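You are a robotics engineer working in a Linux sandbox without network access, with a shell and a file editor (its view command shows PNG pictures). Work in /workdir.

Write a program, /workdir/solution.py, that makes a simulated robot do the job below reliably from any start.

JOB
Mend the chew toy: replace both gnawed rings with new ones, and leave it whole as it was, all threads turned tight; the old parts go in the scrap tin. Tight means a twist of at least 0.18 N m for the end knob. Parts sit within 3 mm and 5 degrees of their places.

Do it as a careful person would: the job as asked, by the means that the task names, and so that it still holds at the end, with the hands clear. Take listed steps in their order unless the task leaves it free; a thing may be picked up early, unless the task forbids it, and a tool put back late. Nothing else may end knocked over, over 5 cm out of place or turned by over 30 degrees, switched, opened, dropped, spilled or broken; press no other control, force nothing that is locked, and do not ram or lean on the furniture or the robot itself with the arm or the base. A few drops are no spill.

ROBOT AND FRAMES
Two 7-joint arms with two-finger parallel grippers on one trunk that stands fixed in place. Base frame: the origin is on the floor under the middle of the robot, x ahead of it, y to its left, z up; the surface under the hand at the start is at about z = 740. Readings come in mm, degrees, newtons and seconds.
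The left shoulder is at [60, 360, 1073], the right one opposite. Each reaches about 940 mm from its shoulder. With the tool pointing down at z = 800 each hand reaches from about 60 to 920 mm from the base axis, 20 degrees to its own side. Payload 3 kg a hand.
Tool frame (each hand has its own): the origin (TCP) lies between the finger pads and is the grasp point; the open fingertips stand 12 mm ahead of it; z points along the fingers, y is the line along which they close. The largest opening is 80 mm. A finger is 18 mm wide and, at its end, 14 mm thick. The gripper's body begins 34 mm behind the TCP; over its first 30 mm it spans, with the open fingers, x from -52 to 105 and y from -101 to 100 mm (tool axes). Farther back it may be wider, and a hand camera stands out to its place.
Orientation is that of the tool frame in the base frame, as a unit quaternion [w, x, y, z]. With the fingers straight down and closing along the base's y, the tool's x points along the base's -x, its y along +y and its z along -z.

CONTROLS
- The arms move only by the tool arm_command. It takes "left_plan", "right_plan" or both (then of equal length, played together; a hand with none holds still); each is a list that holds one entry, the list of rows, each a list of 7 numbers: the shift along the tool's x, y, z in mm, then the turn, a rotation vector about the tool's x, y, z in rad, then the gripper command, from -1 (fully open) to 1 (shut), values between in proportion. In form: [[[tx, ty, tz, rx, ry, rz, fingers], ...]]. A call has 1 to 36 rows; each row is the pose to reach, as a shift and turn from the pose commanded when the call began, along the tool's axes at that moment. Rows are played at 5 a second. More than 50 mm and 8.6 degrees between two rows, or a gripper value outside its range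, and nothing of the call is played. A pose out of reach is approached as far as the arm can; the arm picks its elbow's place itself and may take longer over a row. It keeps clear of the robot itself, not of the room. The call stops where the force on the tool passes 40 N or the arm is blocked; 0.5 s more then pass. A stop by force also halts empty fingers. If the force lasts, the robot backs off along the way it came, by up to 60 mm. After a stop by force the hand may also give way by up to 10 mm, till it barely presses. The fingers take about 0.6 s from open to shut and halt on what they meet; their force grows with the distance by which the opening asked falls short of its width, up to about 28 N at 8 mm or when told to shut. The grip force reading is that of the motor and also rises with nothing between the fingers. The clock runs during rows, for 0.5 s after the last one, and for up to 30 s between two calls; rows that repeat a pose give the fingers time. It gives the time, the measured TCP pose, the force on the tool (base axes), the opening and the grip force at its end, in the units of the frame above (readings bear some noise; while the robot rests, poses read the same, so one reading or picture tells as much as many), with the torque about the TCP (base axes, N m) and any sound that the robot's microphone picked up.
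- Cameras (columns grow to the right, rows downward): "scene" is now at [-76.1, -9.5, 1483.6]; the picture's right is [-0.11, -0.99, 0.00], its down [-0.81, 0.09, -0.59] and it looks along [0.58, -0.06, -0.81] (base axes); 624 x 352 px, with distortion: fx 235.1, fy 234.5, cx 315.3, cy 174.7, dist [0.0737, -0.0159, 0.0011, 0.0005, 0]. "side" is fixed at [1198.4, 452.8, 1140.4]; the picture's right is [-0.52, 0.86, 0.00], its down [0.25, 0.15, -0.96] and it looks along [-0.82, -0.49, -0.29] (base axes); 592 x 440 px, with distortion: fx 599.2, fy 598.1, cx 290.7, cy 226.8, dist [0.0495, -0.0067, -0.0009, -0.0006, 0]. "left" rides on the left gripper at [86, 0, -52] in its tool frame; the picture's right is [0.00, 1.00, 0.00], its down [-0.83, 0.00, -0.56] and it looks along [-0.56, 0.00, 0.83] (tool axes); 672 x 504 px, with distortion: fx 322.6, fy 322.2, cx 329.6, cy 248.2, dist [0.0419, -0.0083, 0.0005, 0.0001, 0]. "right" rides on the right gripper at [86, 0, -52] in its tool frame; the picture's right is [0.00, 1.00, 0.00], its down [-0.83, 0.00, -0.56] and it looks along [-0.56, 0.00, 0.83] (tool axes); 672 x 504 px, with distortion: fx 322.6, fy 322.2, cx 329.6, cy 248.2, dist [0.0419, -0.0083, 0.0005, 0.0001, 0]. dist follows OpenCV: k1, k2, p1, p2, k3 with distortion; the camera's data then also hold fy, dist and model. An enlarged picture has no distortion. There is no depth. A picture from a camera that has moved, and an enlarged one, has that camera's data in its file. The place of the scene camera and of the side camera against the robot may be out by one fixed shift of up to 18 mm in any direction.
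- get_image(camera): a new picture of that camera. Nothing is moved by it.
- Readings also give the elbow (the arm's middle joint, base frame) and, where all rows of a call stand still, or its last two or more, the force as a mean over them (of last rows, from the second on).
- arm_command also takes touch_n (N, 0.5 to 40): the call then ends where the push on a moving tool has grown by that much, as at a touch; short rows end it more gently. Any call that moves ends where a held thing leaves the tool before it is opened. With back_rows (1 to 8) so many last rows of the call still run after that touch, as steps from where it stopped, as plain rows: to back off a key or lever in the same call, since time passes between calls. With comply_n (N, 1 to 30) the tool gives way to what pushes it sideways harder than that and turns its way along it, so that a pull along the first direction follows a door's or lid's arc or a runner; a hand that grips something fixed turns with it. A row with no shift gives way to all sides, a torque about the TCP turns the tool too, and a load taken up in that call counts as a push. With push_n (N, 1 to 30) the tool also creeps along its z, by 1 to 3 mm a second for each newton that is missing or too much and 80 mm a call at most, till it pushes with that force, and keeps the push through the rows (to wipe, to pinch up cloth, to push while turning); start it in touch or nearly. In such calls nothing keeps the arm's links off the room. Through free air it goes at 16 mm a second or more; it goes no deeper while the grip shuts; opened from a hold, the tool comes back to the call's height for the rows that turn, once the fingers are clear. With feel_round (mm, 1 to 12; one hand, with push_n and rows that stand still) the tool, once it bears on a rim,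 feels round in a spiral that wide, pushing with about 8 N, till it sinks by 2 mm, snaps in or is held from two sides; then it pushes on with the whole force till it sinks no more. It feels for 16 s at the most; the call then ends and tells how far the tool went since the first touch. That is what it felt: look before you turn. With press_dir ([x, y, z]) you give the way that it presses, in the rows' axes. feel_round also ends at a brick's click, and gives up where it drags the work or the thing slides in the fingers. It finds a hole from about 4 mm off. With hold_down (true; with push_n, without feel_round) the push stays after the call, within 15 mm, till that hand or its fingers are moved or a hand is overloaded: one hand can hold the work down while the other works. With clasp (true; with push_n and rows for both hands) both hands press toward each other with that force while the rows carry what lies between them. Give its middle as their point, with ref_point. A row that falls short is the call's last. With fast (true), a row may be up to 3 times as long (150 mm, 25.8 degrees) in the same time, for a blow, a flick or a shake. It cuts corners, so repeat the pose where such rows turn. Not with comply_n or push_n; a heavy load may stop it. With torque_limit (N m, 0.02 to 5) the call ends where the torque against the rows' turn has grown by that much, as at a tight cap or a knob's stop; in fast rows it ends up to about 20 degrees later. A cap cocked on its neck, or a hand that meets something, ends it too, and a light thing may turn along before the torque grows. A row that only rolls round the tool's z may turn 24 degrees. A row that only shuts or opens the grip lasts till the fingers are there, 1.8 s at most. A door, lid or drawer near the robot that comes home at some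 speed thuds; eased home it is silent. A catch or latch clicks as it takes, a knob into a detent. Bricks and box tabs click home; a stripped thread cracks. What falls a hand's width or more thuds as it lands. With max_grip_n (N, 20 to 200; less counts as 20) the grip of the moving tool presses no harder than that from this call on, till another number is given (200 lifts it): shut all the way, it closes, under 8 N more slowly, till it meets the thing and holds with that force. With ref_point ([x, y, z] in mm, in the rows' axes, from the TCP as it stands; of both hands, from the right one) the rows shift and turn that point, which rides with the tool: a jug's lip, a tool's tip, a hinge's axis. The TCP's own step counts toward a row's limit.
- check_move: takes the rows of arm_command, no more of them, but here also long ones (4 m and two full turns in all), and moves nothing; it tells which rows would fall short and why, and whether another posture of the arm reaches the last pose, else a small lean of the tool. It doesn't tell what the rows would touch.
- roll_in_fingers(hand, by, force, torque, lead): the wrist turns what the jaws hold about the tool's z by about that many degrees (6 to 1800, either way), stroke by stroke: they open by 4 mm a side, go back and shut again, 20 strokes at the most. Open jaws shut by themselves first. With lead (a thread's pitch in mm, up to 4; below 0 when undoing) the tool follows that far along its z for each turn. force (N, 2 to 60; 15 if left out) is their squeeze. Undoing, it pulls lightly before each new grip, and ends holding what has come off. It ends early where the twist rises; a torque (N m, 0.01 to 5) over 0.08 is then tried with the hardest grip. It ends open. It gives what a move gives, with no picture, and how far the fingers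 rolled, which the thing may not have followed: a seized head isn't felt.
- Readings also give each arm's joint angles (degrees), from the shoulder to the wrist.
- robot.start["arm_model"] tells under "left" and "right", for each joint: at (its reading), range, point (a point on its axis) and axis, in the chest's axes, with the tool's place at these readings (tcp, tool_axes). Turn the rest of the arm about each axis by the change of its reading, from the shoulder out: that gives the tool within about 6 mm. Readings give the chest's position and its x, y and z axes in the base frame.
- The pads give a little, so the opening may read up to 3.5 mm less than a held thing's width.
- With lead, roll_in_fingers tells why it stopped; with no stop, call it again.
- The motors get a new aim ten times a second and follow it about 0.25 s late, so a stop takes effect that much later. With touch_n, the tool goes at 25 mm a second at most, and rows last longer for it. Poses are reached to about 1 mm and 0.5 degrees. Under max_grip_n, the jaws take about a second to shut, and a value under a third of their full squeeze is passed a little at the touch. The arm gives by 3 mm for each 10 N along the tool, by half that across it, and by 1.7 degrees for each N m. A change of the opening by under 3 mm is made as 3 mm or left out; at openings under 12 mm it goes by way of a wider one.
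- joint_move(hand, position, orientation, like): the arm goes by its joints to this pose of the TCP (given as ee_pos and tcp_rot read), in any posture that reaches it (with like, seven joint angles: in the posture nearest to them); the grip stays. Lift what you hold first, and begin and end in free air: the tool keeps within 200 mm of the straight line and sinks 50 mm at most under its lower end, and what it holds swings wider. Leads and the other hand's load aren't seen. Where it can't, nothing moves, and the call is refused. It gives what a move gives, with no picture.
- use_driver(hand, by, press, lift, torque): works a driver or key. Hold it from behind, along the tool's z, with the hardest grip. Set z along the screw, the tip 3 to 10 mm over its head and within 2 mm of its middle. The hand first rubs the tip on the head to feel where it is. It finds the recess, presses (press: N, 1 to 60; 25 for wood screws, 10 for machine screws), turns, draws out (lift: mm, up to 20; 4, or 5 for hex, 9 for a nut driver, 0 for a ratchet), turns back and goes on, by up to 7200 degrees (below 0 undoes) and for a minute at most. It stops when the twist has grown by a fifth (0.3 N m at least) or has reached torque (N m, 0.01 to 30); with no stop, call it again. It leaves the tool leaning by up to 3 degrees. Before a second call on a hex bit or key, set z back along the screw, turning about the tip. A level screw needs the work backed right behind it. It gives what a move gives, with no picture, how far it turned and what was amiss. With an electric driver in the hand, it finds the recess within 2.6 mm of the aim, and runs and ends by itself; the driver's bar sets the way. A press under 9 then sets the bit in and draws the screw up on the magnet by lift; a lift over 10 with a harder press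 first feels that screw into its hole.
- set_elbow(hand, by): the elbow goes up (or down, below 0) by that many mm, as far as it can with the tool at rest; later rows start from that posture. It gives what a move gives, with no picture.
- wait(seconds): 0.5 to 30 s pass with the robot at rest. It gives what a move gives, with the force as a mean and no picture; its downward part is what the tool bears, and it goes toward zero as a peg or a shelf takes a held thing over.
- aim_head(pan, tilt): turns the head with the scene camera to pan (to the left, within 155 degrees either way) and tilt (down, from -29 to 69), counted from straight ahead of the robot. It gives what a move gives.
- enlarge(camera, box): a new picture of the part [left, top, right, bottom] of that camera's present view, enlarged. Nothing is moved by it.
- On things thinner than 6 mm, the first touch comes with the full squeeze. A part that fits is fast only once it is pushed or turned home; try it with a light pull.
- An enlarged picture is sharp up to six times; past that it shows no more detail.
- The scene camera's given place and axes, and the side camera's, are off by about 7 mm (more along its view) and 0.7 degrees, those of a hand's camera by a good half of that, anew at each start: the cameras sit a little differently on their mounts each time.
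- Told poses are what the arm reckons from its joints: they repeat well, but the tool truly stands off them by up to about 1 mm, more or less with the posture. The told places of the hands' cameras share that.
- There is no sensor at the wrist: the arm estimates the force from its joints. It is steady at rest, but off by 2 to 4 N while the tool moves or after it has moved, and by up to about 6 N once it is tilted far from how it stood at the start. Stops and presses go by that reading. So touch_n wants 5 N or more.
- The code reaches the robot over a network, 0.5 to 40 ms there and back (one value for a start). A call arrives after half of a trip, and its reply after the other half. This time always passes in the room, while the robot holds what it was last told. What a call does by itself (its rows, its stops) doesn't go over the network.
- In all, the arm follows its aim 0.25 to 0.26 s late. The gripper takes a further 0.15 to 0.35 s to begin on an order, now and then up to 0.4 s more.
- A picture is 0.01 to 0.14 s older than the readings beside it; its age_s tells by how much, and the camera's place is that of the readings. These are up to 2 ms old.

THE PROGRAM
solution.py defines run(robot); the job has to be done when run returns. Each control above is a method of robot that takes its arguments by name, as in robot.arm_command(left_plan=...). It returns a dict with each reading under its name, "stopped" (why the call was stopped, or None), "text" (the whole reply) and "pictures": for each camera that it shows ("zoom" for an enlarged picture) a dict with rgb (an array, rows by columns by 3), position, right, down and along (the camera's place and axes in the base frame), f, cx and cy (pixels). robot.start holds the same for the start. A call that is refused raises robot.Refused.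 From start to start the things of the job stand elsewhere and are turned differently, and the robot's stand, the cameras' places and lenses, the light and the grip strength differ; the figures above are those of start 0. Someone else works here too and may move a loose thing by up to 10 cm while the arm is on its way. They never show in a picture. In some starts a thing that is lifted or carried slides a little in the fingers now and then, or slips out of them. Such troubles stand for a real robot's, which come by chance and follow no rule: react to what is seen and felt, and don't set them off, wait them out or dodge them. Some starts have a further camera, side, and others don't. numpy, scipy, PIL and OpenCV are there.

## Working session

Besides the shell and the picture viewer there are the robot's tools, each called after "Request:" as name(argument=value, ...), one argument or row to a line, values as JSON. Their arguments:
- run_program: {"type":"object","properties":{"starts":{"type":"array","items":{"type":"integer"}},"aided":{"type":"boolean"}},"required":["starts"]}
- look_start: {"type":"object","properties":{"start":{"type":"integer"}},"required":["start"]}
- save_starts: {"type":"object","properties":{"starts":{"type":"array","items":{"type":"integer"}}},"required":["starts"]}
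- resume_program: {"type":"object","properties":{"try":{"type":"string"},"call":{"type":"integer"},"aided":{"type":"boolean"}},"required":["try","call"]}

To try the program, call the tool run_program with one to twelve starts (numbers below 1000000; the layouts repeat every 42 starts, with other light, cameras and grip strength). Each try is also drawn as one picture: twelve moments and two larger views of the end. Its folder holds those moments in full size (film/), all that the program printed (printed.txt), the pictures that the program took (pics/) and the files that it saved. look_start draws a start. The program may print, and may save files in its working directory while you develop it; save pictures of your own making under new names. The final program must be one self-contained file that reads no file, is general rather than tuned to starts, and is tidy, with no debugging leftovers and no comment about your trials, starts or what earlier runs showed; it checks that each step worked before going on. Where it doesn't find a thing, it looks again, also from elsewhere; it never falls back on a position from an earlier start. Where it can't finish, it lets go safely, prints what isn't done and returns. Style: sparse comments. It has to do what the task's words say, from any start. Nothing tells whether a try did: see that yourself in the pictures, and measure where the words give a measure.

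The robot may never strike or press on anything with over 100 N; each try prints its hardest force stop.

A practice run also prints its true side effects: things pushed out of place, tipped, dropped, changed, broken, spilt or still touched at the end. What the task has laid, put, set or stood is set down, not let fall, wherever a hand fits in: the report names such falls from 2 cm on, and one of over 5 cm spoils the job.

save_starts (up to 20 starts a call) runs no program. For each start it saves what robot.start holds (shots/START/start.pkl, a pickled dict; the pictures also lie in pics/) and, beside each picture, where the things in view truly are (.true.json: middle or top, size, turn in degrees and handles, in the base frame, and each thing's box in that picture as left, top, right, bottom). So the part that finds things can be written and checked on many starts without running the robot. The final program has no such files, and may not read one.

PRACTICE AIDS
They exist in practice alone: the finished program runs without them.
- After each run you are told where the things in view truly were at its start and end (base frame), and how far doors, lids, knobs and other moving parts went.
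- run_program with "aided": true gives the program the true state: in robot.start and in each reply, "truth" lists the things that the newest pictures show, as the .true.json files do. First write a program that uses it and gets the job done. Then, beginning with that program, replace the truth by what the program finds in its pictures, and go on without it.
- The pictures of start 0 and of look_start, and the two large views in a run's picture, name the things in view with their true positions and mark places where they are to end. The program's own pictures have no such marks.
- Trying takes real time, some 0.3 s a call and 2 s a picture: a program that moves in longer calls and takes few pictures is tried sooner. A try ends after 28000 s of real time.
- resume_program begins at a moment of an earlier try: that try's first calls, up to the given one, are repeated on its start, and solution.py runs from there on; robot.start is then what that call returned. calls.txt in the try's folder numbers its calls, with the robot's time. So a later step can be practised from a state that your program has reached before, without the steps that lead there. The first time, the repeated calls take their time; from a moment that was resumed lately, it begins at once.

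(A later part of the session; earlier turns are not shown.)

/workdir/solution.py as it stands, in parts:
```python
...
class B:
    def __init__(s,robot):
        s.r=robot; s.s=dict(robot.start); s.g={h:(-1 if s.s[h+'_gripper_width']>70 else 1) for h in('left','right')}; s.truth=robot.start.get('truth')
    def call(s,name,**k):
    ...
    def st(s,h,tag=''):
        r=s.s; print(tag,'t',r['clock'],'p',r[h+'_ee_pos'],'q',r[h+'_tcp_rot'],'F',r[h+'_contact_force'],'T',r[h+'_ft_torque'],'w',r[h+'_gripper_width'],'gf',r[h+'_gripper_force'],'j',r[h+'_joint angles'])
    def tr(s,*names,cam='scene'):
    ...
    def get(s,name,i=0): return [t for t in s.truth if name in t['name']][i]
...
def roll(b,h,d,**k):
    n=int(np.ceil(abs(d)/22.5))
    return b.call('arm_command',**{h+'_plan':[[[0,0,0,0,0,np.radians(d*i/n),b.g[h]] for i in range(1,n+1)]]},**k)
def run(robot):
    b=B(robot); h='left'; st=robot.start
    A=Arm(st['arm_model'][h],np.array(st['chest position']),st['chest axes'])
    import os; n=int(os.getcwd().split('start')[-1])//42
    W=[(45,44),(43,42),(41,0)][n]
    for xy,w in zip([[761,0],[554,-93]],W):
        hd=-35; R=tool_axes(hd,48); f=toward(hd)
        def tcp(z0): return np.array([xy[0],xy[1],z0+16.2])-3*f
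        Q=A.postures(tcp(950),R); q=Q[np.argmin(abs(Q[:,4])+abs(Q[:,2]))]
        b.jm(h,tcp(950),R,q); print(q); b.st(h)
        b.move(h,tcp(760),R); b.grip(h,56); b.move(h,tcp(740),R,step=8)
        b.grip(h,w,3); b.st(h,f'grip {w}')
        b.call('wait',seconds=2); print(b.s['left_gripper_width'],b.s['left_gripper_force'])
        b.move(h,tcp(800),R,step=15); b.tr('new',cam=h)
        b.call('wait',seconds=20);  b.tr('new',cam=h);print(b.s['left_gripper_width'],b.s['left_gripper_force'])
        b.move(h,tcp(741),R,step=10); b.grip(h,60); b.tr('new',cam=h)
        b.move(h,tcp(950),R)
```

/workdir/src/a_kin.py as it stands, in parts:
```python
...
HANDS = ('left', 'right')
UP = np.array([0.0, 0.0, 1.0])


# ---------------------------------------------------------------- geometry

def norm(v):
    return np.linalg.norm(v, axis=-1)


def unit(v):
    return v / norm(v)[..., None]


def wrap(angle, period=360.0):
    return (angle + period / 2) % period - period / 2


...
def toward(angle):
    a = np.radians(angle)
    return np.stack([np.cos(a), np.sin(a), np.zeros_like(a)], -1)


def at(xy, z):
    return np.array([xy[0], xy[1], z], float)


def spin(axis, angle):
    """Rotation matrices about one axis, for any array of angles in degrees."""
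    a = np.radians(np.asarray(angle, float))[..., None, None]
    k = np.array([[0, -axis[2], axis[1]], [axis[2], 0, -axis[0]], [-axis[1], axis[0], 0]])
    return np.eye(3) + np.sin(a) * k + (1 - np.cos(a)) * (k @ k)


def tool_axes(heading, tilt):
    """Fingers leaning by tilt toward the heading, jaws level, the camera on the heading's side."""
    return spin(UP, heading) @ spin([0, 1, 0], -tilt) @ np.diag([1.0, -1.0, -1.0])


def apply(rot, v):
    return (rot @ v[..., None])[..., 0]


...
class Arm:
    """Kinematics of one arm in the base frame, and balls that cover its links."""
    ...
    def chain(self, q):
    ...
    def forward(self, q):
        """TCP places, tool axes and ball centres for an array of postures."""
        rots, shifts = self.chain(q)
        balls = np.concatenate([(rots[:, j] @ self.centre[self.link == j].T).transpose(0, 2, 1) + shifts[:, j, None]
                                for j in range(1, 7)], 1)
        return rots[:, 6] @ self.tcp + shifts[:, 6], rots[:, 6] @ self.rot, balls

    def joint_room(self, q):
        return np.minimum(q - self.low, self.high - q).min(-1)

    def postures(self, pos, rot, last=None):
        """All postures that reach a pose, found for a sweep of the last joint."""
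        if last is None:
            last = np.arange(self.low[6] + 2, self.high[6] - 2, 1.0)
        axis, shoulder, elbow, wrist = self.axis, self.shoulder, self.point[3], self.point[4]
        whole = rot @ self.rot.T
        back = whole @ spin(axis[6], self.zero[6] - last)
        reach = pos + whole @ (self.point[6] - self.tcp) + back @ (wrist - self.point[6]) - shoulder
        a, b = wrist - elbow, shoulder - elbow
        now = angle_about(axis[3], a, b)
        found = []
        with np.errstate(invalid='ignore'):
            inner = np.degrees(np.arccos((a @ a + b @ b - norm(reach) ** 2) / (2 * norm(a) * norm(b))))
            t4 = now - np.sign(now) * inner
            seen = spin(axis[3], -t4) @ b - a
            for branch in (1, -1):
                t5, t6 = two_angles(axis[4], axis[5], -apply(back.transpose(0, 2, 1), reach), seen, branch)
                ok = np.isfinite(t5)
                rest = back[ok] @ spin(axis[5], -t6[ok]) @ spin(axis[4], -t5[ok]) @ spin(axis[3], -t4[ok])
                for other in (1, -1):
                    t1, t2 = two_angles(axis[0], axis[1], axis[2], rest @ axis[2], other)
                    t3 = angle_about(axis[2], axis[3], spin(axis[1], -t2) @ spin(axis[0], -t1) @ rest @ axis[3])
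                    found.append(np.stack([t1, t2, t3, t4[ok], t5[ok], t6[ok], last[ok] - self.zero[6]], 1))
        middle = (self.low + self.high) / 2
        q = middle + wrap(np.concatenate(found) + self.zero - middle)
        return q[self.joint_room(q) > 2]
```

Request:
run_program(
  starts=[0,42,84],
  aided=true,
)

```text
start 0: the program ran to its end; ended at 74 s after 28 calls; force stops 1, the hardest at 63 N; side effects: none; picture: runs/015_start0/film.png
truly, at the start (base frame, mm): chew toy axle middle [664.0, 107.0, 797.0], turned -165.0 degrees; nub ring middle [664.0, 107.0, 777.0], turned -165.0 degrees; new treat ring middle [554.0, -93.0, 747.0], turned -56.0 degrees; spacer ring middle [664.0, 107.0, 805.0], turned -165.0 degrees; new treat ring middle [761.0, 0.0, 747.0], turned -151.0 degrees; nub ring middle [664.0, 107.0, 833.0], turned -165.0 degrees; end knob middle [664.0, 107.0, 855.0], turned -165.0 degrees; gnawed ring middle [664.0, 107.0, 791.0], turned -165.0 degrees; gnawed ring middle [664.0, 107.0, 819.0], turned -165.0 degrees; scrap top [374.0, 48.0, 744.0], turned 177.0 degrees; leaflet middle [524.0, -276.0, 873.0], turned -178.0 degrees; folded teal t-shirt middle [879.0, -362.0, 771.0], turned -1.0 degrees; folded teal t-shirt middle [876.0, -364.0, 750.0], turned -4.0 degrees; scrap tin middle [374.0, 48.0, 751.0], turned 177.0 degrees
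truly, at the end (base frame, mm): chew toy axle middle [667.0, 112.0, 797.0], turned -166.0 degrees; nub ring middle [667.0, 112.0, 777.0], turned -166.0 degrees; new treat ring middle [554.0, -93.0, 747.0], turned -56.0 degrees; spacer ring middle [667.0, 112.0, 805.0], turned -166.0 degrees; new treat ring middle [761.0, 0.0, 747.0], turned -151.0 degrees; nub ring middle [667.0, 112.0, 833.0], turned -166.0 degrees; end knob middle [667.0, 112.0, 855.0], turned -161.0 degrees; gnawed ring middle [667.0, 112.0, 791.0], turned -166.0 degrees; gnawed ring middle [667.0, 112.0, 819.0], turned -166.0 degrees; scrap top [374.0, 48.0, 744.0], turned 177.0 degrees; leaflet middle [524.0, -276.0, 873.0], turned -178.0 degrees; scrap tin middle [374.0, 48.0, 751.0], turned 177.0 degrees; folded teal t-shirt middle [879.0, -362.0, 771.0], turned -1.0 degrees; folded teal t-shirt middle [876.0, -364.0, 750.0], turned -4.0 degrees
st press of base, trunk or arm so far: 44 N', 'stops so far: 3, the hardest at 63 N']
    joint_move | None | ['hardest press of base, trunk or arm so far: 44 N', 'stops so far: 3, the hardest at 63 N']
[  67.26   24.12  -24.91  128.59    0.58  -17.86 -167.  ]
 t 41.6 p [551.6, -91.3, 966.2] q [0.123, 0.872, -0.274, 0.388] F [-5.4, -2.7, 4.2] T [0.36, -0.09, 0.19] w 60.0 gf 0.1 j [66.2, 23.9, -23.3, 128.5, 2.9, -17.9, -169.3]
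    arm_command | None | ['left hand out of reach, approached as far as the arm can: row 5 (row 5: joint 6 at its end (1 is at the shoulder); short by 30.0 mm and 0.0 degrees)', 'hardest press of base, trunk or arm so far: 44 N', 'stops so far: 3, the hardest at 63 N']
    arm_command | None | ['hardest press of base, trunk or arm so far: 44 N', 'stops so far: 3, the hardest at 63 N']
    arm_command | None | ['left hand out of reach, approached as far as the arm can: row 2 (row 2: joint 6 at its end (1 is at the shoulder); short by 9.0 mm and 0.0 degrees)', 'hardest press of base, trunk or arm so far: 44 N', 'stops so far: 3, the hardest at 63 N']
    arm_command | None | ['hardest press of base, trunk or arm so far: 44 N', 'stops so far: 3, the hardest at 63 N']
grip 44 t 46.7 p [551.9, -92.0, 801.6] q [0.12, 0.872, -0.276, 0.387] F [-4.9, -2.3, 5.2] T [0.47, -0.1, 0.1] w 44.0 gf 0.1 j [64.9, 49.6, -23.5, 120.0, -2.9, -33.0, -155.3]
    wait | None | ['hardest press of base, trunk or arm so far: 44 N', 'stops so far: 3, the hardest at 63 N']
44.0 0.1
    arm_command | None | ['hardest press of base, trunk or arm so far: 44 N', 'stops so far: 3, the hardest at 63 N']
       new tr [554.0, -93.0, 747.0] y-56.0 t0 | new tr [761.0, 0.0, 747.0] y-151.0 t0
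    wait | None | ['hardest press of base, trunk or arm so far: 44 N', 'stops so far: 3, the hardest at 63 N']
       new tr [554.0, -93.0, 747.0] y-56.0 t0 | new tr [761.0, 0.0, 747.0] y-151.0 t0
44.0 0.0
    arm_command | None | ['left hand out of reach, approached as far as the arm can: row 2 (row 2: joint 6 at its end (1 is at the shoulder); short by 7.0 mm and 0.0 degrees)', 'hardest press of base, trunk or arm so far: 44 N', 'stops so far: 3, the hardest at 63 N']
    arm_command | None | ['hardest press of base, trunk or arm so far: 44 N', 'stops so far: 3, the hardest at 63 N']
       new tr [554.0, -93.0, 747.0] y-56.0 t0 | new tr [761.0, 0.0, 747.0] y-151.0 t0
    arm_command | None | ['hardest press of base, trunk or arm so far: 44 N', 'stops so far: 3, the hardest at 63 N']

start 42: the program ran to its end; ended at 73 s after 28 calls; force stops 1, the hardest at 70 N; side effects: none; picture: runs/015_start42/film.png
truly, at the start (base frame, mm): chew toy axle middle [664.0, 107.0, 797.0], turned -165.0 degrees; nub ring middle [664.0, 107.0, 777.0], turned -165.0 degrees; new treat ring middle [554.0, -93.0, 747.0], turned -56.0 degrees; spacer ring middle [664.0, 107.0, 805.0], turned -165.0 degrees; new treat ring middle [761.0, 0.0, 747.0], turned -151.0 degrees; nub ring middle [664.0, 107.0, 833.0], turned -165.0 degrees; end knob middle [664.0, 107.0, 855.0], turned -165.0 degrees; gnawed ring middle [664.0, 107.0, 791.0], turned -165.0 degrees; gnawed ring middle [664.0, 107.0, 819.0], turned -165.0 degrees; scrap top [374.0, 48.0, 744.0], turned 177.0 degrees; leaflet middle [524.0, -276.0, 873.0], turned -178.0 degrees; folded teal t-shirt middle [879.0, -362.0, 771.0], turned -1.0 degrees; folded teal t-shirt middle [876.0, -364.0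, 750.0], turned -4.0 degrees; scrap tin middle [374.0, 48.0, 751.0], turned 177.0 degrees
truly, at the end (base frame, mm): chew toy axle middle [669.0, 113.0, 797.0], turned -166.0 degrees; nub ring middle [669.0, 113.0, 777.0], turned -166.0 degrees; new treat ring middle [554.0, -93.0, 747.0], turned -56.0 degrees; spacer ring middle [669.0, 113.0, 805.0], turned -166.0 degrees; new treat ring middle [851.0, 10.0, 747.0], turned -151.0 degrees; nub ring middle [669.0, 113.0, 833.0], turned -166.0 degrees; end knob middle [669.0, 113.0, 855.0], turned -164.0 degrees; gnawed ring middle [669.0, 113.0, 791.0], turned -166.0 degrees; gnawed ring middle [669.0, 113.0, 819.0], turned -166.0 degrees; scrap top [374.0, 48.0, 744.0], turned 177.0 degrees; leaflet middle [524.0, -276.0, 873.0], turned -178.0 degrees; scrap tin middle [374.0, 48.0, 751.0], turned 177.0 degrees; folded teal t-shirt middle [879.0, -362.0, 771.0], turned -1.0 degrees
f base, trunk or arm so far: 31 N', 'stops so far: 3, the hardest at 70 N']
    joint_move | None | ['hardest press of base, trunk or arm so far: 31 N', 'stops so far: 3, the hardest at 70 N']
[  67.28   24.09  -24.93  128.59    0.59  -17.83 -167.  ]
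 t 40.7 p [551.9, -91.1, 966.7] q [0.123, 0.872, -0.274, 0.387] F [-0.3, 0.2, -0.6] T [0.06, -0.21, -0.05] w 60.0 gf 0.0 j [66.9, 24.0, -24.5, 128.5, 0.9, -17.7, -167.4]
    arm_command | None | ['left hand out of reach, approached as far as the arm can: row 5 (row 5: joint 6 at its end (1 is at the shoulder); short by 32.0 mm and 0.0 degrees)', 'hardest press of base, trunk or arm so far: 31 N', 'stops so far: 3, the hardest at 70 N']
    arm_command | None | ['hardest press of base, trunk or arm so far: 31 N', 'stops so far: 3, the hardest at 70 N']
    arm_command | None | ['left hand out of reach, approached as far as the arm can: row 2 (row 2: joint 6 at its end (1 is at the shoulder); short by 10.0 mm and 0.0 degrees)', 'hardest press of base, trunk or arm so far: 31 N', 'stops so far: 3, the hardest at 70 N']
    arm_command | None | ['hardest press of base, trunk or arm so far: 31 N', 'stops so far: 3, the hardest at 70 N']
grip 42 t 45.8 p [551.6, -91.8, 802.4] q [0.119, 0.872, -0.277, 0.386] F [-1.1, 0.6, -1.2] T [0.01, -0.27, -0.08] w 42.0 gf 0.1 j [65.3, 49.4, -24.0, 120.1, -3.4, -32.7, -154.8]
    wait | None | ['hardest press of base, trunk or arm so far: 31 N', 'stops so far: 3, the hardest at 70 N']
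42.0 0.1
    arm_command | None | ['hardest press of base, trunk or arm so far: 31 N', 'stops so far: 3, the hardest at 70 N']
       new tr [554.0, -93.0, 747.0] y-56.0 t0 | new tr [851.0, 10.0, 747.0] y-151.0 t0
    wait | None | ['hardest press of base, trunk or arm so far: 31 N', 'stops so far: 3, the hardest at 70 N']
       new tr [554.0, -93.0, 747.0] y-56.0 t0 | new tr [851.0, 10.0, 747.0] y-151.0 t0
42.0 0.0
    arm_command | None | ['left hand out of reach, approached as far as the arm can: row 2 (row 2: joint 6 at its end (1 is at the shoulder); short by 10.0 mm and 0.0 degrees)', 'hardest press of base, trunk or arm so far: 31 N', 'stops so far: 3, the hardest at 70 N']
    arm_command | None | ['hardest press of base, trunk or arm so far: 31 N', 'stops so far: 3, the hardest at 70 N']
       new tr [554.0, -93.0, 747.0] y-56.0 t0 | new tr [851.0, 10.0, 747.0] y-151.0 t0
    arm_command | None | ['hardest press of base, trunk or arm so far: 31 N', 'stops so far: 3, the hardest at 70 N']

start 84: the program ran to its end; ended at 74 s after 28 calls; force stops 1, the hardest at 67 N; side effects: none; picture: runs/015_start84/film.png
truly, at the start (base frame, mm): chew toy axle middle [664.0, 107.0, 797.0], turned -165.0 degrees; nub ring middle [664.0, 107.0, 777.0], turned -165.0 degrees; new treat ring middle [554.0, -93.0, 747.0], turned -56.0 degrees; spacer ring middle [664.0, 107.0, 805.0], turned -165.0 degrees; new treat ring middle [761.0, 0.0, 747.0], turned -151.0 degrees; nub ring middle [664.0, 107.0, 833.0], turned -165.0 degrees; end knob middle [664.0, 107.0, 855.0], turned -165.0 degrees; gnawed ring middle [664.0, 107.0, 791.0], turned -165.0 degrees; gnawed ring middle [664.0, 107.0, 819.0], turned -165.0 degrees; scrap top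 [374.0, 48.0, 744.0], turned 177.0 degrees; leaflet middle [524.0, -276.0, 873.0], turned -178.0 degrees; folded teal t-shirt middle [879.0, -362.0, 771.0], turned -1.0 degrees; scrap tin middle [374.0, 48.0, 751.0], turned 177.0 degrees; folded teal t-shirt middle [876.0, -364.0, 750.0], turned -4.0 degrees
truly, at the end (base frame, mm): chew toy axle middle [667.0, 111.0, 797.0], turned -166.0 degrees; nub ring middle [667.0, 111.0, 777.0], turned -166.0 degrees; new treat ring middle [554.0, -93.0, 747.0], turned -56.0 degrees; spacer ring middle [667.0, 111.0, 805.0], turned -166.0 degrees; new treat ring middle [761.0, 0.0, 747.0], turned -151.0 degrees; nub ring middle [667.0, 111.0, 833.0], turned -166.0 degrees; end knob middle [667.0, 111.0, 855.0], turned -165.0 degrees; gnawed ring middle [667.0, 111.0, 791.0], turned -166.0 degrees; gnawed ring middle [667.0, 111.0, 819.0], turned -166.0 degrees; scrap top [374.0, 48.0, 744.0], turned 177.0 degrees; leaflet middle [524.0, -276.0, 873.0], turned -178.0 degrees; scrap tin middle [374.0, 48.0, 751.0], turned 177.0 degrees; folded teal t-shirt middle [879.0, -362.0, 771.0], turned -1.0 degrees; folded teal t-shirt middle [876.0, -364.0, 750.0], turned -4.0 degrees
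s of base, trunk or arm so far: 33 N', 'stops so far: 3, the hardest at 67 N']
    joint_move | None | ['hardest press of base, trunk or arm so far: 33 N', 'stops so far: 3, the hardest at 67 N']
[  67.21   24.11  -24.88  128.58    0.56  -17.85 -167.  ]
 t 41.0 p [552.1, -90.6, 966.3] q [0.121, 0.872, -0.274, 0.387] F [-2.1, -1.5, -4.4] T [-0.09, -0.39, 0.07] w 59.9 gf 0.1 j [70.1, 24.6, -29.6, 128.4, -7.3, -17.5, -159.0]
    arm_command | None | ['left hand out of reach, approached as far as the arm can: row 5 (row 5: joint 6 at its end (1 is at the shoulder); short by 32.0 mm and 0.0 degrees)', 'hardest press of base, trunk or arm so far: 33 N', 'stops so far: 3, the hardest at 67 N']
    arm_command | None | ['hardest press of base, trunk or arm so far: 33 N', 'stops so far: 3, the hardest at 67 N']
    arm_command | None | ['left hand out of reach, approached as far as the arm can: row 1 (row 1: joint 6 at its end (1 is at the shoulder); short by 3.0 mm and 0.0 degrees)', 'hardest press of base, trunk or arm so far: 33 N', 'stops so far: 3, the hardest at 67 N']
    arm_command | None | ['hardest press of base, trunk or arm so far: 33 N', 'stops so far: 3, the hardest at 67 N']
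grip 0 t 46.8 p [551.4, -92.9, 804.0] q [0.121, 0.872, -0.275, 0.387] F [-2.3, -2.0, -3.7] T [0.06, -0.35, -0.02] w 0.0 gf 16.7 j [63.6, 48.7, -21.7, 120.2, -1.5, -32.7, -157.6]
    wait | None | ['hardest press of base, trunk or arm so far: 33 N', 'stops so far: 3, the hardest at 67 N']
0.0 16.7
    arm_command | None | ['hardest press of base, trunk or arm so far: 33 N', 'stops so far: 3, the hardest at 67 N']
       new tr [554.0, -93.0, 747.0] y-56.0 t0 | new tr [761.0, 0.0, 747.0] y-151.0 t0
    wait | None | ['hardest press of base, trunk or arm so far: 33 N', 'stops so far: 3, the hardest at 67 N']
       new tr [554.0, -93.0, 747.0] y-56.0 t0 | new tr [761.0, 0.0, 747.0] y-151.0 t0
0.0 16.9
    arm_command | None | ['left hand out of reach, approached as far as the arm can: row 2 (row 2: joint 6 at its end (1 is at the shoulder); short by 9.0 mm and 0.0 degrees)', 'hardest press of base, trunk or arm so far: 33 N', 'stops so far: 3, the hardest at 67 N']
    arm_command | None | ['hardest press of base, trunk or arm so far: 33 N', 'stops so far: 3, the hardest at 67 N']
       new tr [554.0, -93.0, 747.0] y-56.0 t0 | new tr [761.0, 0.0, 747.0] y-151.0 t0
    arm_command | None | ['hardest press of base, trunk or arm so far: 33 N', 'stops so far: 3, the hardest at 67 N']
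```

```bash
cd /workdir
python3 - <<'E'
import re
s=open('/workdir/src/a_kin.py').read()
s=s.replace('''    def joint_room(self, q):''','''    def follow(self, q, pos, rot):
        """The postures that straight tool moves to these poses lead to, and which of them get there."""
        for _ in range(7):
            rots, shifts = self.chain(q)
            tcp = rots[:, 6] @ self.tcp + shifts[:, 6]
            turn = Rotation.from_matrix(rot @ (rots[:, 6] @ self.rot).transpose(0, 2, 1)).as_rotvec()
            miss = np.concatenate([(pos - tcp) / 1000, turn], 1)
            axes = apply(rots, self.axis)
            jac = np.concatenate([np.cross(axes, tcp[:, None] - apply(rots, self.point) - shifts) / 1000, axes], 2)
            step = np.degrees(jac @ np.linalg.solve(jac.transpose(0, 2, 1) @ jac + 1e-5 * np.eye(6), miss[..., None]))
            size = np.abs(step).max(1)
            q = q + step[..., 0] * np.minimum(1, 15 / (size + 1e-9))
            if size.max() < 0.01:
                break
        return q, np.abs(miss).max(1) < 0.002

    def joint_room(self, q):''')
s=s.replace('''    def postures(self, pos, rot, last=None):
        """All postures that reach a pose, found for a sweep of the last joint."""
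        if last is None:
            last = np.arange(self.low[6] + 2, self.high[6] - 2, 1.0)
''','''    def postures(self, pos, rot):
        """The distinct postures that reach a pose, found for a sweep of the last joint."""
        last = np.arange(self.low[6] + 2, self.high[6] - 2, 0.7)
''')
s=s.replace('''        return q[self.joint_room(q) > 2]
''','''        q = q[self.joint_room(q) > 2]
        return q[np.unique(np.round(q[:, [0, 2, 4]] / 14), axis=0, return_index=True)[1]]
''')
open('/workdir/src/a_kin.py','w').write(s)
E
cat > src/b_move.py <<'E'


# ---------------------------------------------------------------- obstacles

class Unfinished(Exception):
    """A step could not be done."""


class Room:
    """What the arms have to keep clear of."""

    def __init__(self):
        self.table = TABLE_GUESS
        self.leaflet = None
        self.tin = None
        self.posts = {}

    def leaflet_gap(self, p):
        foot, yaw = self.leaflet
        d = (p - at(foot, self.table)) @ spin(UP, yaw)
        beyond = np.maximum(np.abs(d[..., 0]) - LEAFLET_WIDTH / 2, 0)
        top = LEAFLET_SLOPE[1:]
        gaps = []
        for low in (np.zeros(2), np.array([top[0], 0])):
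            k = np.clip((d[..., 1:] - low) @ (top - low) / norm(top - low) ** 2, 0, 1)
            gaps.append(norm(d[..., 1:] - low - k[..., None] * (top - low)))
        return np.hypot(beyond, np.minimum(*gaps))

    def tin_gap(self, p):
        d = (p - at(self.tin[0], self.table)) @ spin(UP, self.tin[1])
        return norm(np.maximum(np.abs(d) - TIN_SIZE * [0.5, 0.5, 1], 0))

    def gap(self, p, skip=()):
        """Distance of points from the nearest thing that stands on the table."""
        if self.leaflet is None:
            return p[..., 2] - self.table - LEAFLET_SLOPE[2]
        gaps = [self.leaflet_gap(p)]
        if self.tin is not None and 'tin' not in skip:
            gaps.append(self.tin_gap(p))
        for name, (xy, radius, height) in self.posts.items():
            if name not in skip:
                gaps.append(np.hypot(np.maximum(norm(p[..., :2] - xy) - radius, 0),
                                     np.maximum(p[..., 2] - self.table - height, 0)))
        return np.min(gaps, 0)


# ---------------------------------------------------------------- one hand

class Hand:
    """Plans and runs the moves of one arm."""

    def __init__(self, link, room, name):
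        start = link.robot.start
        self.link, self.room, self.name = link, room, name
        self.arm = Arm(start['arm_model'][name], np.array(start['chest position']), start['chest axes'])
        self.other = None
        self.opening = self.width
        self.load = []
        self.aim = self.pose
        self.lens = np.zeros(6)

    def reading(self, key):
        return np.array(self.link.state[f'{self.name}_{key}'], float)

    @property
    def pose(self):
        return self.reading('ee_pos'), Rotation.from_quat(np.roll(self.reading('tcp_rot'), -1)).as_matrix()

    @property
    def joints(self):
        return self.reading('joint angles')

    @property
    def width(self):
        return float(self.reading('gripper_width'))

    def balls(self, q):
        """Centres and radii of the balls round the arm, then those round the fingers and their load."""
        pos, rot, body = self.arm.forward(q)
        half = self.opening / 2
        tips = [((0, side * (half + y), z), 11) for side in (1, -1) for y, z in ((7, 4), (14, -14), (20, -28))]
        centres, radii = (np.array(column, float) for column in zip(*tips, *self.load))
        return (body, self.arm.radius), (pos[:, None] + centres @ rot.transpose(0, 2, 1), radii)

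    def clearance(self, q, skip=(), other=None):
        """Room round each posture. What is skipped may be neared by the gripper, not by the arm."""
        (body, radius), (tips, tip_radius) = self.balls(q)
        hand = self.arm.link == 6
        height = body[..., 2] - radius - self.room.table
        gaps = [self.room.gap(body[:, ~hand]) - radius[~hand],
                self.room.gap(body[:, hand], skip) - radius[hand] + 10,
                self.room.gap(tips, skip) - tip_radius + 10,
                height[:, ~hand] + 10,
                np.hypot(body[..., 0] + 90, body[..., 1]) - radius - 90,
                SIDE_LIMIT - np.abs(body[..., 1]) - radius]
        if 'table' not in skip:
            gaps += [height[:, hand] + 10, tips[..., 2] - tip_radius - self.room.table + 10]
        if 'other' not in skip:
            theirs = self.other.arm.forward(self.other.joints if other is None else other)[2][0]
            square = (body ** 2).sum(-1)[..., None] + (theirs ** 2).sum(-1) - 2 * body @ theirs.T
            apart = np.sqrt(np.maximum(square, 0)) - self.other.arm.radius
            gaps.append(apart.min(-1) - radius - 10)
        return np.concatenate(gaps, 1).min(1)

    def strain(self, q, skip=(), other=None):
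        """How near postures come to a collision, a joint's end or the full stretch; 100 and more is too near."""
        gap, room = self.clearance(q, skip, other), self.arm.joint_room(q)
        cost = (12 * np.clip(1 - gap / 70, 0, None) ** 3 + 6 * np.clip(1 - room / 25, 0, None) ** 2
                + 6 * np.clip((60 - q[:, 3]) / 25, 0, None) ** 2
                + (np.abs(q[:, [0, 1, 2, 4]]) / [110, 130, 110, 130]) ** 2 @ np.ones(4))
        return cost + 100 * ((gap < 2) | (room < 3) | (q[:, 3] < 34))

    def plan(self, paths, skip=(), other=None, extra=0.0):
        """The best of several tool paths of equal length, as (cost, index, postures), or None."""
        starts = [self.arm.postures(*path[0]) for path in paths]
        which = np.repeat(np.arange(len(paths)), [len(s) for s in starts])
        if not len(which):
            return None
        trail, worst = np.concatenate(starts)[:, None], np.zeros(len(which))
        for poses in zip(*paths):
            pos, rot = (np.array(column)[which] for column in zip(*poses))
            q, reached = self.arm.follow(trail[:, -1], pos, rot)
            worst = np.maximum(worst, self.strain(q, skip, other))
            keep = reached & (worst < 100)
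            if not keep.any():
                return None
            trail, worst, which = np.concatenate([trail, q[:, None]], 1)[keep], worst[keep], which[keep]
        cost = worst + norm(trail[:, 1] - self.joints) / 90 + np.broadcast_to(extra, len(paths))[which]
        best = cost.argmin()
        return cost[best], which[best], trail[best, 1:]

    def route(self, goal):
        """Postures that lead clear of everything to the goal."""
        start = self.joints
        margin = min(35, self.clearance(np.array([start, goal])).min() - 4)

        def line(a, b):
            return np.linspace(a, b, int(np.abs(b - a).max() / 2) + 2)

        def free(a, b):
            return self.clearance(line(a, b)).min() >= margin

        if free(start, goal):
            return [goal]
        rng = np.random.default_rng(0)
        ends = np.array([start, goal])
        pos, rot, _ = self.arm.forward(ends)
        for rise in (40, 90, 160):
            inward = unit((self.arm.shoulder - pos) * [1, 1, 0])
            ends, _ = self.arm.follow(ends, pos + rise * (UP + 0.1 * inward), rot)
            if self.arm.joint_room(ends).min() > 3 and free(start, ends[0]) and free(*ends) and free(ends[1], goal):
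                return [*ends, goal]
        near, far = [], []
        for spread in np.linspace(8, 70, 400):
            via = start + rng.uniform() * (goal - start) + rng.normal(0, spread, 7)
            if self.strain(via[None])[0] >= 100:
                continue
            first, second = free(start, via), free(via, goal)
            if first and second:
                return [via, goal]
            near += [via] * first
            far += [via] * second
        for a, b in sorted(itertools.product(near, far), key=lambda pair: norm(pair[0] - pair[1]))[:300]:
            if free(a, b):
                return [a, b, goal]
        raise Unfinished(f'no clear way for the {self.name} arm')

    def travel(self, goal):
        """Goes to a posture in short joint moves, so that the arm stays on the checked way."""
        for _ in range(3):
            try:
                for via in self.route(goal):
                    steps = int(np.abs(via - self.joints).max() / 50) + 1
                    for q in np.linspace(self.joints, via, steps + 1)[1:]:
                        self.joint_move(q)
                return
            except self.link.robot.Refused:
                self.move(self.pose[0] + 25 * UP)
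        raise Unfinished(f'the {self.name} arm was refused its way')

    def joint_move(self, q):
        pos, rot, _ = self.arm.forward(q)
        quat = np.roll(Rotation.from_matrix(rot[0]).as_quat(), 1)
        reply = self.link.call('joint_move', hand=self.name, position=pos[0].tolist(),
                               orientation=quat.tolist(), like=q.tolist())
        self.aim = self.pose if reply['stopped'] else (pos[0], rot[0])

    def play(self, poses, **options):
        """Plays tool poses as rows and returns why the call stopped, if it did."""
        for first in range(0, len(poses), 36):
            origin, axes = self.aim
            chunk = poses[first:first + 36]
            rows = [[*((pos - origin) @ axes).tolist(), *Rotation.from_matrix(axes.T @ rot).as_rotvec().tolist(),
                     float(np.clip(1 - self.opening / 40, -1, 1))] for pos, rot in chunk]
            reply = self.link.call('arm_command', **{f'{self.name}_plan': [rows]}, **options)
            stopped = reply['stopped'] or ('out of reach' if 'out of reach' in reply['text'] else None)
            self.aim = self.pose if stopped else chunk[-1]
            if stopped:
                return stopped
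        return None

    def move(self, pos, rot=None, step=25.0, turn=7.0, **options):
        """A straight move of the tool, by so many mm and degrees a row."""
        origin, axes = self.aim
        twist = Rotation.from_matrix(axes.T @ (axes if rot is None else rot)).as_rotvec()
        count = int(max(norm(pos - origin) / step, np.degrees(norm(twist)) / turn)) + 1
        return self.play([(origin + k * (pos - origin), axes @ Rotation.from_rotvec(k * twist).as_matrix())
                          for k in np.arange(1, count + 1) / count], **options)

    def settle(self, pos, rot, step=25.0):
        """A straight move, then a correction for what the readings say is missing."""
        stopped = self.move(pos, rot, step)
        for _ in range(2):
            miss = pos - self.pose[0]
            if stopped or norm(miss) < 0.5:
                break
            stopped = self.move(self.aim[0] + np.clip(0.8 * miss, -2, 2))
        return stopped

    def grip(self, opening):
        self.opening = opening
        self.play([self.aim] * 2)
        return self.width


class Link:
    """The robot's calls and its newest readings."""

    def __init__(self, robot):
        self.robot, self.state = robot, robot.start

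    def call(self, control, **arguments):
        reply = getattr(self.robot, control)(**arguments)
        if 'clock' in reply:
            self.state = reply
        return reply
E
python3 - <<'E'
s=open('/workdir/src/a_kin.py').read()
s=s.replace('''UP = np.array([0.0, 0.0, 1.0])
''','''UP = np.array([0.0, 0.0, 1.0])
TABLE_GUESS = 740.0
SIDE_LIMIT = 800.0

LEAFLET_WIDTH = 420.0
LEAFLET_SLOPE = np.array([0.0, -153.0, 265.0])  # from the sheet's lower edge to its upper one
TIN_SIZE = np.array([100.0, 140.0, 22.0])
''')
open('/workdir/src/a_kin.py','w').write(s)
E
cat > ex/dbg.py <<'E'


import os, pickle, time
np.set_printoptions(precision=1, suppress=True, linewidth=220)
_LOG=open('log.txt','w') if 'runs' in os.getcwd() else None
START=int(os.getcwd().split('start')[-1]) if _LOG else -1
def log(*a):
    print(*a,file=_LOG,flush=True)
def _call(self,control,**k):
    try: r=getattr(self.robot,control)(**k)
    except self.robot.Refused as e:
        log('   REFUSED',control,e); raise
    self.n=getattr(self,'n',0)+1
    if 'clock' in r: self.state=r
    if r.get('truth'): self.truth=r['truth']
    extra=[l for l in r['text'].split('\n') if not l.startswith(('clock','left_','right_','chest','head','left joints','right joints','taken','stops so far','hardest press','stopped in')) and 'times; it' not in l]
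    if extra or r['stopped']: log('   #',self.n,control,'|',r['stopped'],'|',extra)
    if control=='joint_move':
        d=np.abs(np.array(r[k['hand']+'_joint angles'])-k['like']).max()
        if d>6: log('   #',self.n,'posture off by',round(d),np.array(k['like']),r[k['hand']+'_joint angles'])
    return r
Link.call=_call
def true_room(room,T):
    for t in T:
        if t['name']=='leaflet':
            yaw=wrap(t['yaw']+180); room.leaflet=((np.array(t['centre'])+96.5*toward(yaw+90))[:2],yaw)
        if t['name']=='scrap': room.tin=(np.array(t['top'][:2]),t['yaw'])
        if 'axle' in t['name']: room.posts['toy']=(np.array(t['centre'][:2]),29,130)
    for i,t in enumerate([t for t in T if 'new' in t['name']]): room.posts[f'new{i}']=(np.array(t['centre'][:2]),23,14)
def tr(link,*names,cam='scene'):
    if cam: link.call('get_image',camera=cam)
    log('      ',' | '.join(f"{t['name'][:6]} {[int(v) for v in t['centre']]} y{int(t['yaw'])} t{t['tilt']}" for t in getattr(link,'truth',[]) if 'centre' in t and any(n in t['name'] for n in names)))
def st(h,tag=''):
    log(tag,'#',h.link.n,'t',h.link.state['clock'],'p',h.pose[0],'aim',h.aim[0],'F',h.reading('contact_force'),'w',h.width,'gf',h.reading('gripper_force'),'j',h.joints)
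def setup(robot):
    link=Link(robot); room=Room(); H={n:Hand(link,room,n) for n in HANDS}
    H['left'].other=H['right']; H['right'].other=H['left']
    if 'truth' in robot.start: true_room(room,robot.start['truth'])
    return link,room,H
E
cat > ex/e10.py <<'E'
def run(robot):
    link,room,H=setup(robot); h=H['left']
    W={0:(45,44),84:(43,42),126:(41,0)}[START]
    for name,w in zip(['new0','new1'],W):
        xy=room.posts[name][0]
        paths=[[(at(xy,z+16.2)-3*toward(hd),tool_axes(hd,48)) for z in (800,740)] for hd in range(-180,180,10)]
        t=time.time(); c,i,qs=h.plan(paths,skip=(name,'table')); log('plan',c,i*10-180,qs,time.time()-t)
        h.travel(qs[0]); st(h)
        p,R=paths[i][1]
        h.grip(56); h.settle(p,R,10)
        h.grip(w); st(h,f'grip {w}')
        h.move(p+60*UP,step=15); tr(link,'new',cam='left')
        link.call('wait',seconds=20); tr(link,'new',cam='left'); st(h)
        h.move(p+UP,step=10); h.grip(60); tr(link,'new',cam='left')
        h.move(p+60*UP)
E
cat src/*.py ex/dbg.py ex/e10.py > solution.py
```

```text
(no output)
```

Request:
run_program(
  starts=[0,84,126],
  aided=true,
)

```text
start 0: the program crashed; ended at 35 s after 14 calls; force stops 0; side effects: none; picture: runs/016_start0/film.png
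truly, at the start (base frame, mm): chew toy axle middle [664.0, 107.0, 797.0], turned -165.0 degrees; nub ring middle [664.0, 107.0, 777.0], turned -165.0 degrees; new treat ring middle [554.0, -93.0, 747.0], turned -56.0 degrees; spacer ring middle [664.0, 107.0, 805.0], turned -165.0 degrees; new treat ring middle [761.0, 0.0, 747.0], turned -151.0 degrees; nub ring middle [664.0, 107.0, 833.0], turned -165.0 degrees; end knob middle [664.0, 107.0, 855.0], turned -165.0 degrees; gnawed ring middle [664.0, 107.0, 791.0], turned -165.0 degrees; gnawed ring middle [664.0, 107.0, 819.0], turned -165.0 degrees; scrap top [374.0, 48.0, 744.0], turned 177.0 degrees; leaflet middle [524.0, -276.0, 873.0], turned -178.0 degrees; folded teal t-shirt middle [879.0, -362.0, 771.0], turned -1.0 degrees; folded teal t-shirt middle [876.0, -364.0, 750.0], turned -4.0 degrees; scrap tin middle [374.0, 48.0, 751.0], turned 177.0 degrees
truly, at the end (base frame, mm): chew toy axle middle [664.0, 107.0, 797.0], turned -165.0 degrees; nub ring middle [664.0, 107.0, 777.0], turned -165.0 degrees; new treat ring middle [553.0, -94.0, 747.0], turned -56.0 degrees; spacer ring middle [664.0, 107.0, 805.0], turned -165.0 degrees; new treat ring middle [761.0, 0.0, 747.0], turned -151.0 degrees; nub ring middle [664.0, 107.0, 833.0], turned -165.0 degrees; end knob middle [664.0, 107.0, 855.0], turned -165.0 degrees; gnawed ring middle [664.0, 107.0, 791.0], turned -165.0 degrees; gnawed ring middle [664.0, 107.0, 819.0], turned -165.0 degrees; scrap top [374.0, 48.0, 744.0], turned 177.0 degrees; leaflet middle [524.0, -276.0, 873.0], turned -178.0 degrees; scrap tin middle [374.0, 48.0, 751.0], turned 177.0 degrees; folded teal t-shirt middle [879.0, -362.0, 771.0], turned -1.0 degrees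; folded teal t-shirt middle [876.0, -364.0, 750.0], turned -4.0 degrees
Traceback (most recent call last):
  File "solution.py", line 461, in run
    h.travel(qs[0]); st(h)
    ~~~~~~~~^^^^^^^
  File "solution.py", line 350, in travel
    for via in self.route(goal):
               ~~~~~~~~~~^^^^^^
  File "solution.py", line 339, in route
    near += [via] * first
            ~~~~~~^~~~~~~
TypeError: can't multiply sequence by non-int of type 'numpy.bool'

start 84: the program crashed; ended at 35 s after 15 calls; force stops 0; side effects: none; picture: runs/016_start84/film.png
truly, at the start (base frame, mm): chew toy axle middle [664.0, 107.0, 797.0], turned -165.0 degrees; nub ring middle [664.0, 107.0, 777.0], turned -165.0 degrees; new treat ring middle [554.0, -93.0, 747.0], turned -56.0 degrees; spacer ring middle [664.0, 107.0, 805.0], turned -165.0 degrees; new treat ring middle [761.0, 0.0, 747.0], turned -151.0 degrees; nub ring middle [664.0, 107.0, 833.0], turned -165.0 degrees; end knob middle [664.0, 107.0, 855.0], turned -165.0 degrees; gnawed ring middle [664.0, 107.0, 791.0], turned -165.0 degrees; gnawed ring middle [664.0, 107.0, 819.0], turned -165.0 degrees; scrap top [374.0, 48.0, 744.0], turned 177.0 degrees; leaflet middle [524.0, -276.0, 873.0], turned -178.0 degrees; folded teal t-shirt middle [879.0, -362.0, 771.0], turned -1.0 degrees; scrap tin middle [374.0, 48.0, 751.0], turned 177.0 degrees; folded teal t-shirt middle [876.0, -364.0, 750.0], turned -4.0 degrees
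truly, at the end (base frame, mm): chew toy axle middle [664.0, 107.0, 797.0], turned -165.0 degrees; nub ring middle [664.0, 107.0, 777.0], turned -165.0 degrees; new treat ring middle [554.0, -93.0, 747.0], turned -56.0 degrees; spacer ring middle [664.0, 107.0, 805.0], turned -165.0 degrees; new treat ring middle [761.0, 0.0, 747.0], turned -151.0 degrees; nub ring middle [664.0, 107.0, 833.0], turned -165.0 degrees; end knob middle [664.0, 107.0, 855.0], turned -165.0 degrees; gnawed ring middle [664.0, 107.0, 791.0], turned -165.0 degrees; gnawed ring middle [664.0, 107.0, 819.0], turned -165.0 degrees; scrap top [374.0, 48.0, 744.0], turned 177.0 degrees; leaflet middle [524.0, -276.0, 873.0], turned -178.0 degrees; scrap tin middle [374.0, 48.0, 751.0], turned 177.0 degrees; folded teal t-shirt middle [879.0, -362.0, 771.0], turned -1.0 degrees; folded teal t-shirt middle [876.0, -364.0, 750.0], turned -4.0 degrees
Traceback (most recent call last):
  File "solution.py", line 461, in run
    h.travel(qs[0]); st(h)
    ~~~~~~~~^^^^^^^
  File "solution.py", line 350, in travel
    for via in self.route(goal):
               ~~~~~~~~~~^^^^^^
  File "solution.py", line 339, in route
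    near += [via] * first
            ~~~~~~^~~~~~~
TypeError: can't multiply sequence by non-int of type 'numpy.bool'

start 126: the program crashed; ended at 35 s after 14 calls; force stops 0; side effects: none; picture: runs/016_start126/film.png
truly, at the start (base frame, mm): chew toy axle middle [664.0, 107.0, 797.0], turned -165.0 degrees; nub ring middle [664.0, 107.0, 777.0], turned -165.0 degrees; new treat ring middle [554.0, -93.0, 747.0], turned -56.0 degrees; spacer ring middle [664.0, 107.0, 805.0], turned -165.0 degrees; new treat ring middle [761.0, 0.0, 747.0], turned -151.0 degrees; nub ring middle [664.0, 107.0, 833.0], turned -165.0 degrees; end knob middle [664.0, 107.0, 855.0], turned -165.0 degrees; gnawed ring middle [664.0, 107.0, 791.0], turned -165.0 degrees; gnawed ring middle [664.0, 107.0, 819.0], turned -165.0 degrees; scrap top [374.0, 48.0, 744.0], turned 177.0 degrees; leaflet middle [524.0, -276.0, 873.0], turned -178.0 degrees; scrap tin middle [374.0, 48.0, 751.0], turned 177.0 degrees
truly, at the end (base frame, mm): chew toy axle middle [664.0, 107.0, 797.0], turned -165.0 degrees; nub ring middle [664.0, 107.0, 777.0], turned -165.0 degrees; new treat ring middle [554.0, -93.0, 747.0], turned -56.0 degrees; spacer ring middle [664.0, 107.0, 805.0], turned -165.0 degrees; new treat ring middle [761.0, 0.0, 747.0], turned -151.0 degrees; nub ring middle [664.0, 107.0, 833.0], turned -165.0 degrees; end knob middle [664.0, 107.0, 855.0], turned -165.0 degrees; gnawed ring middle [664.0, 107.0, 791.0], turned -165.0 degrees; gnawed ring middle [664.0, 107.0, 819.0], turned -165.0 degrees; scrap top [374.0, 48.0, 744.0], turned 177.0 degrees; leaflet middle [524.0, -276.0, 873.0], turned -178.0 degrees; scrap tin middle [374.0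, 48.0, 751.0], turned 177.0 degrees; folded teal t-shirt middle [879.0, -362.0, 771.0], turned -1.0 degrees
Traceback (most recent call last):
  File "solution.py", line 461, in run
    h.travel(qs[0]); st(h)
    ~~~~~~~~^^^^^^^
  File "solution.py", line 350, in travel
    for via in self.route(goal):
               ~~~~~~~~~~^^^^^^
  File "solution.py", line 339, in route
    near += [via] * first
            ~~~~~~^~~~~~~
TypeError: can't multiply sequence by non-int of type 'numpy.bool'
```

```bash
cd /workdir; for s in 0 84 126; do cat runs/016_start$s/log.txt | cut -c1-190; done
```

```text
plan 2.106555793567752 -90 [[  7.   44.8  35.9 109.1  69.7  17.6  53.4]
 [  7.3  54.   36.  104.3  71.6  15.   46.4]] 0.23388981819152832
 # 2 t 3.6 p [554.3 -90.1 815.8] aim [554.  -90.  816.2] F [-3.5  0.3  5.6] w 80.0 gf 0.0 j [  7.5  44.7  35.3 109.   69.9  17.9  53.6]
grip 45 # 6 t 8.8 p [553.8 -89.1 756.1] aim [554.3 -89.7 756.4] F [-3.6  0.3  6.2] w 45.4 gf 0.7 j [  7.7  53.6  35.5 104.3  71.9  15.4  46.5]
       new tr [554, -94, 808] y-56 t0 | new tr [761, 0, 747] y-151 t0
       new tr [554, -94, 807] y-56 t0 | new tr [761, 0, 747] y-151 t0
 # 10 t 30.7 p [553.7 -89.9 816.3] aim [554.  -90.  816.2] F [-4.1  0.4  4.3] w 45.4 gf 1.5 j [  7.6  44.5  35.2 109.   70.1  18.   53.6]
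       new tr [553, -94, 747] y-56 t0 | new tr [761, 0, 747] y-151 t0
plan 4.18061536024636 50 [[ 48.4  68.3 -21.9  58.3 -32.7  59.4 -71.9]
 [ 46.9  77.1 -21.5  50.5 -32.   59.2 -70.3]] 0.14297699928283691
plan 1.9873669637311453 -90 [[  7.   44.8  35.9 109.1  69.8  17.6  53.4]
 [  7.3  53.9  36.  104.3  71.6  15.   46.4]] 0.2515392303466797
 # 2 t 3.5 p [553.9 -90.1 815.8] aim [554.  -90.  816.2] F [-0.7  0.8 -1.8] w 79.9 gf 0.0 j [  7.7  44.6  35.2 109.   69.7  17.9  53.8]
grip 43 # 7 t 9.3 p [553.8 -90.4 756.3] aim [553.7 -90.3 756. ] F [-1.8  0.1 -1.4] w 44.1 gf 6.1 j [  7.9  53.6  35.3 104.3  71.6  15.4  46.7]
       new tr [553, -93, 807] y-56 t0 | new tr [761, 0, 747] y-151 t0
       new tr [554, -93, 807] y-56 t0 | new tr [761, 0, 747] y-151 t0
 # 11 t 31.3 p [553.6 -90.1 816. ] aim [554.  -90.  816.2] F [-1.   0.6 -3.6] w 44.1 gf 6.1 j [  7.7  44.5  35.1 109.1  69.9  18.   53.6]
       new tr [554, -93, 747] y-56 t0 | new tr [761, 0, 747] y-151 t0
plan 4.689145470021341 40 [[ 42.8  61.4 -12.4  68.5 -49.1  50.7 -69.8]
 [ 42.3  69.5 -12.6  62.6 -49.1  49.5 -67.7]] 0.11550450325012207
plan 1.9511319957669202 -90 [[  7.1  44.8  35.8 109.   69.8  17.6  53.4]
 [  7.4  53.9  35.9 104.3  71.7  15.   46.4]] 0.22101426124572754
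 # 2 t 3.4 p [553.8 -90.5 816.4] aim [554.  -90.  816.2] F [ 1.1 -1.3 -1. ] w 80.0 gf 0.1 j [  7.5  44.6  35.6 109.1  70.2  17.3  53.3]
grip 41 # 6 t 8.6 p [553.7 -90.2 756.1] aim [554.  -89.7 756.5] F [ 1.1 -0.7  1.7] w 43.4 gf 8.7 j [  7.7  53.7  35.7 104.3  72.2  14.9  46.2]
       new tr [554, -93, 806] y-56 t0 | new tr [761, 0, 747] y-151 t0
       new tr [554, -93, 807] y-56 t0 | new tr [761, 0, 747] y-151 t0
 # 10 t 30.5 p [553.9 -89.5 816.5] aim [554.  -90.  816.2] F [-0.6 -2.3 -0.1] w 43.4 gf 9.2 j [  7.5  44.5  35.4 109.2  70.3  17.5  53.3]
       new tr [554, -93, 747] y-56 t0 | new tr [761, 0, 747] y-151 t0
plan 4.217136144504889 50 [[ 48.3  68.4 -21.8  58.1 -32.8  59.5 -71.9]
 [ 46.8  77.1 -21.4  50.4 -32.1  59.3 -70.3]] 0.16088342666625977
```

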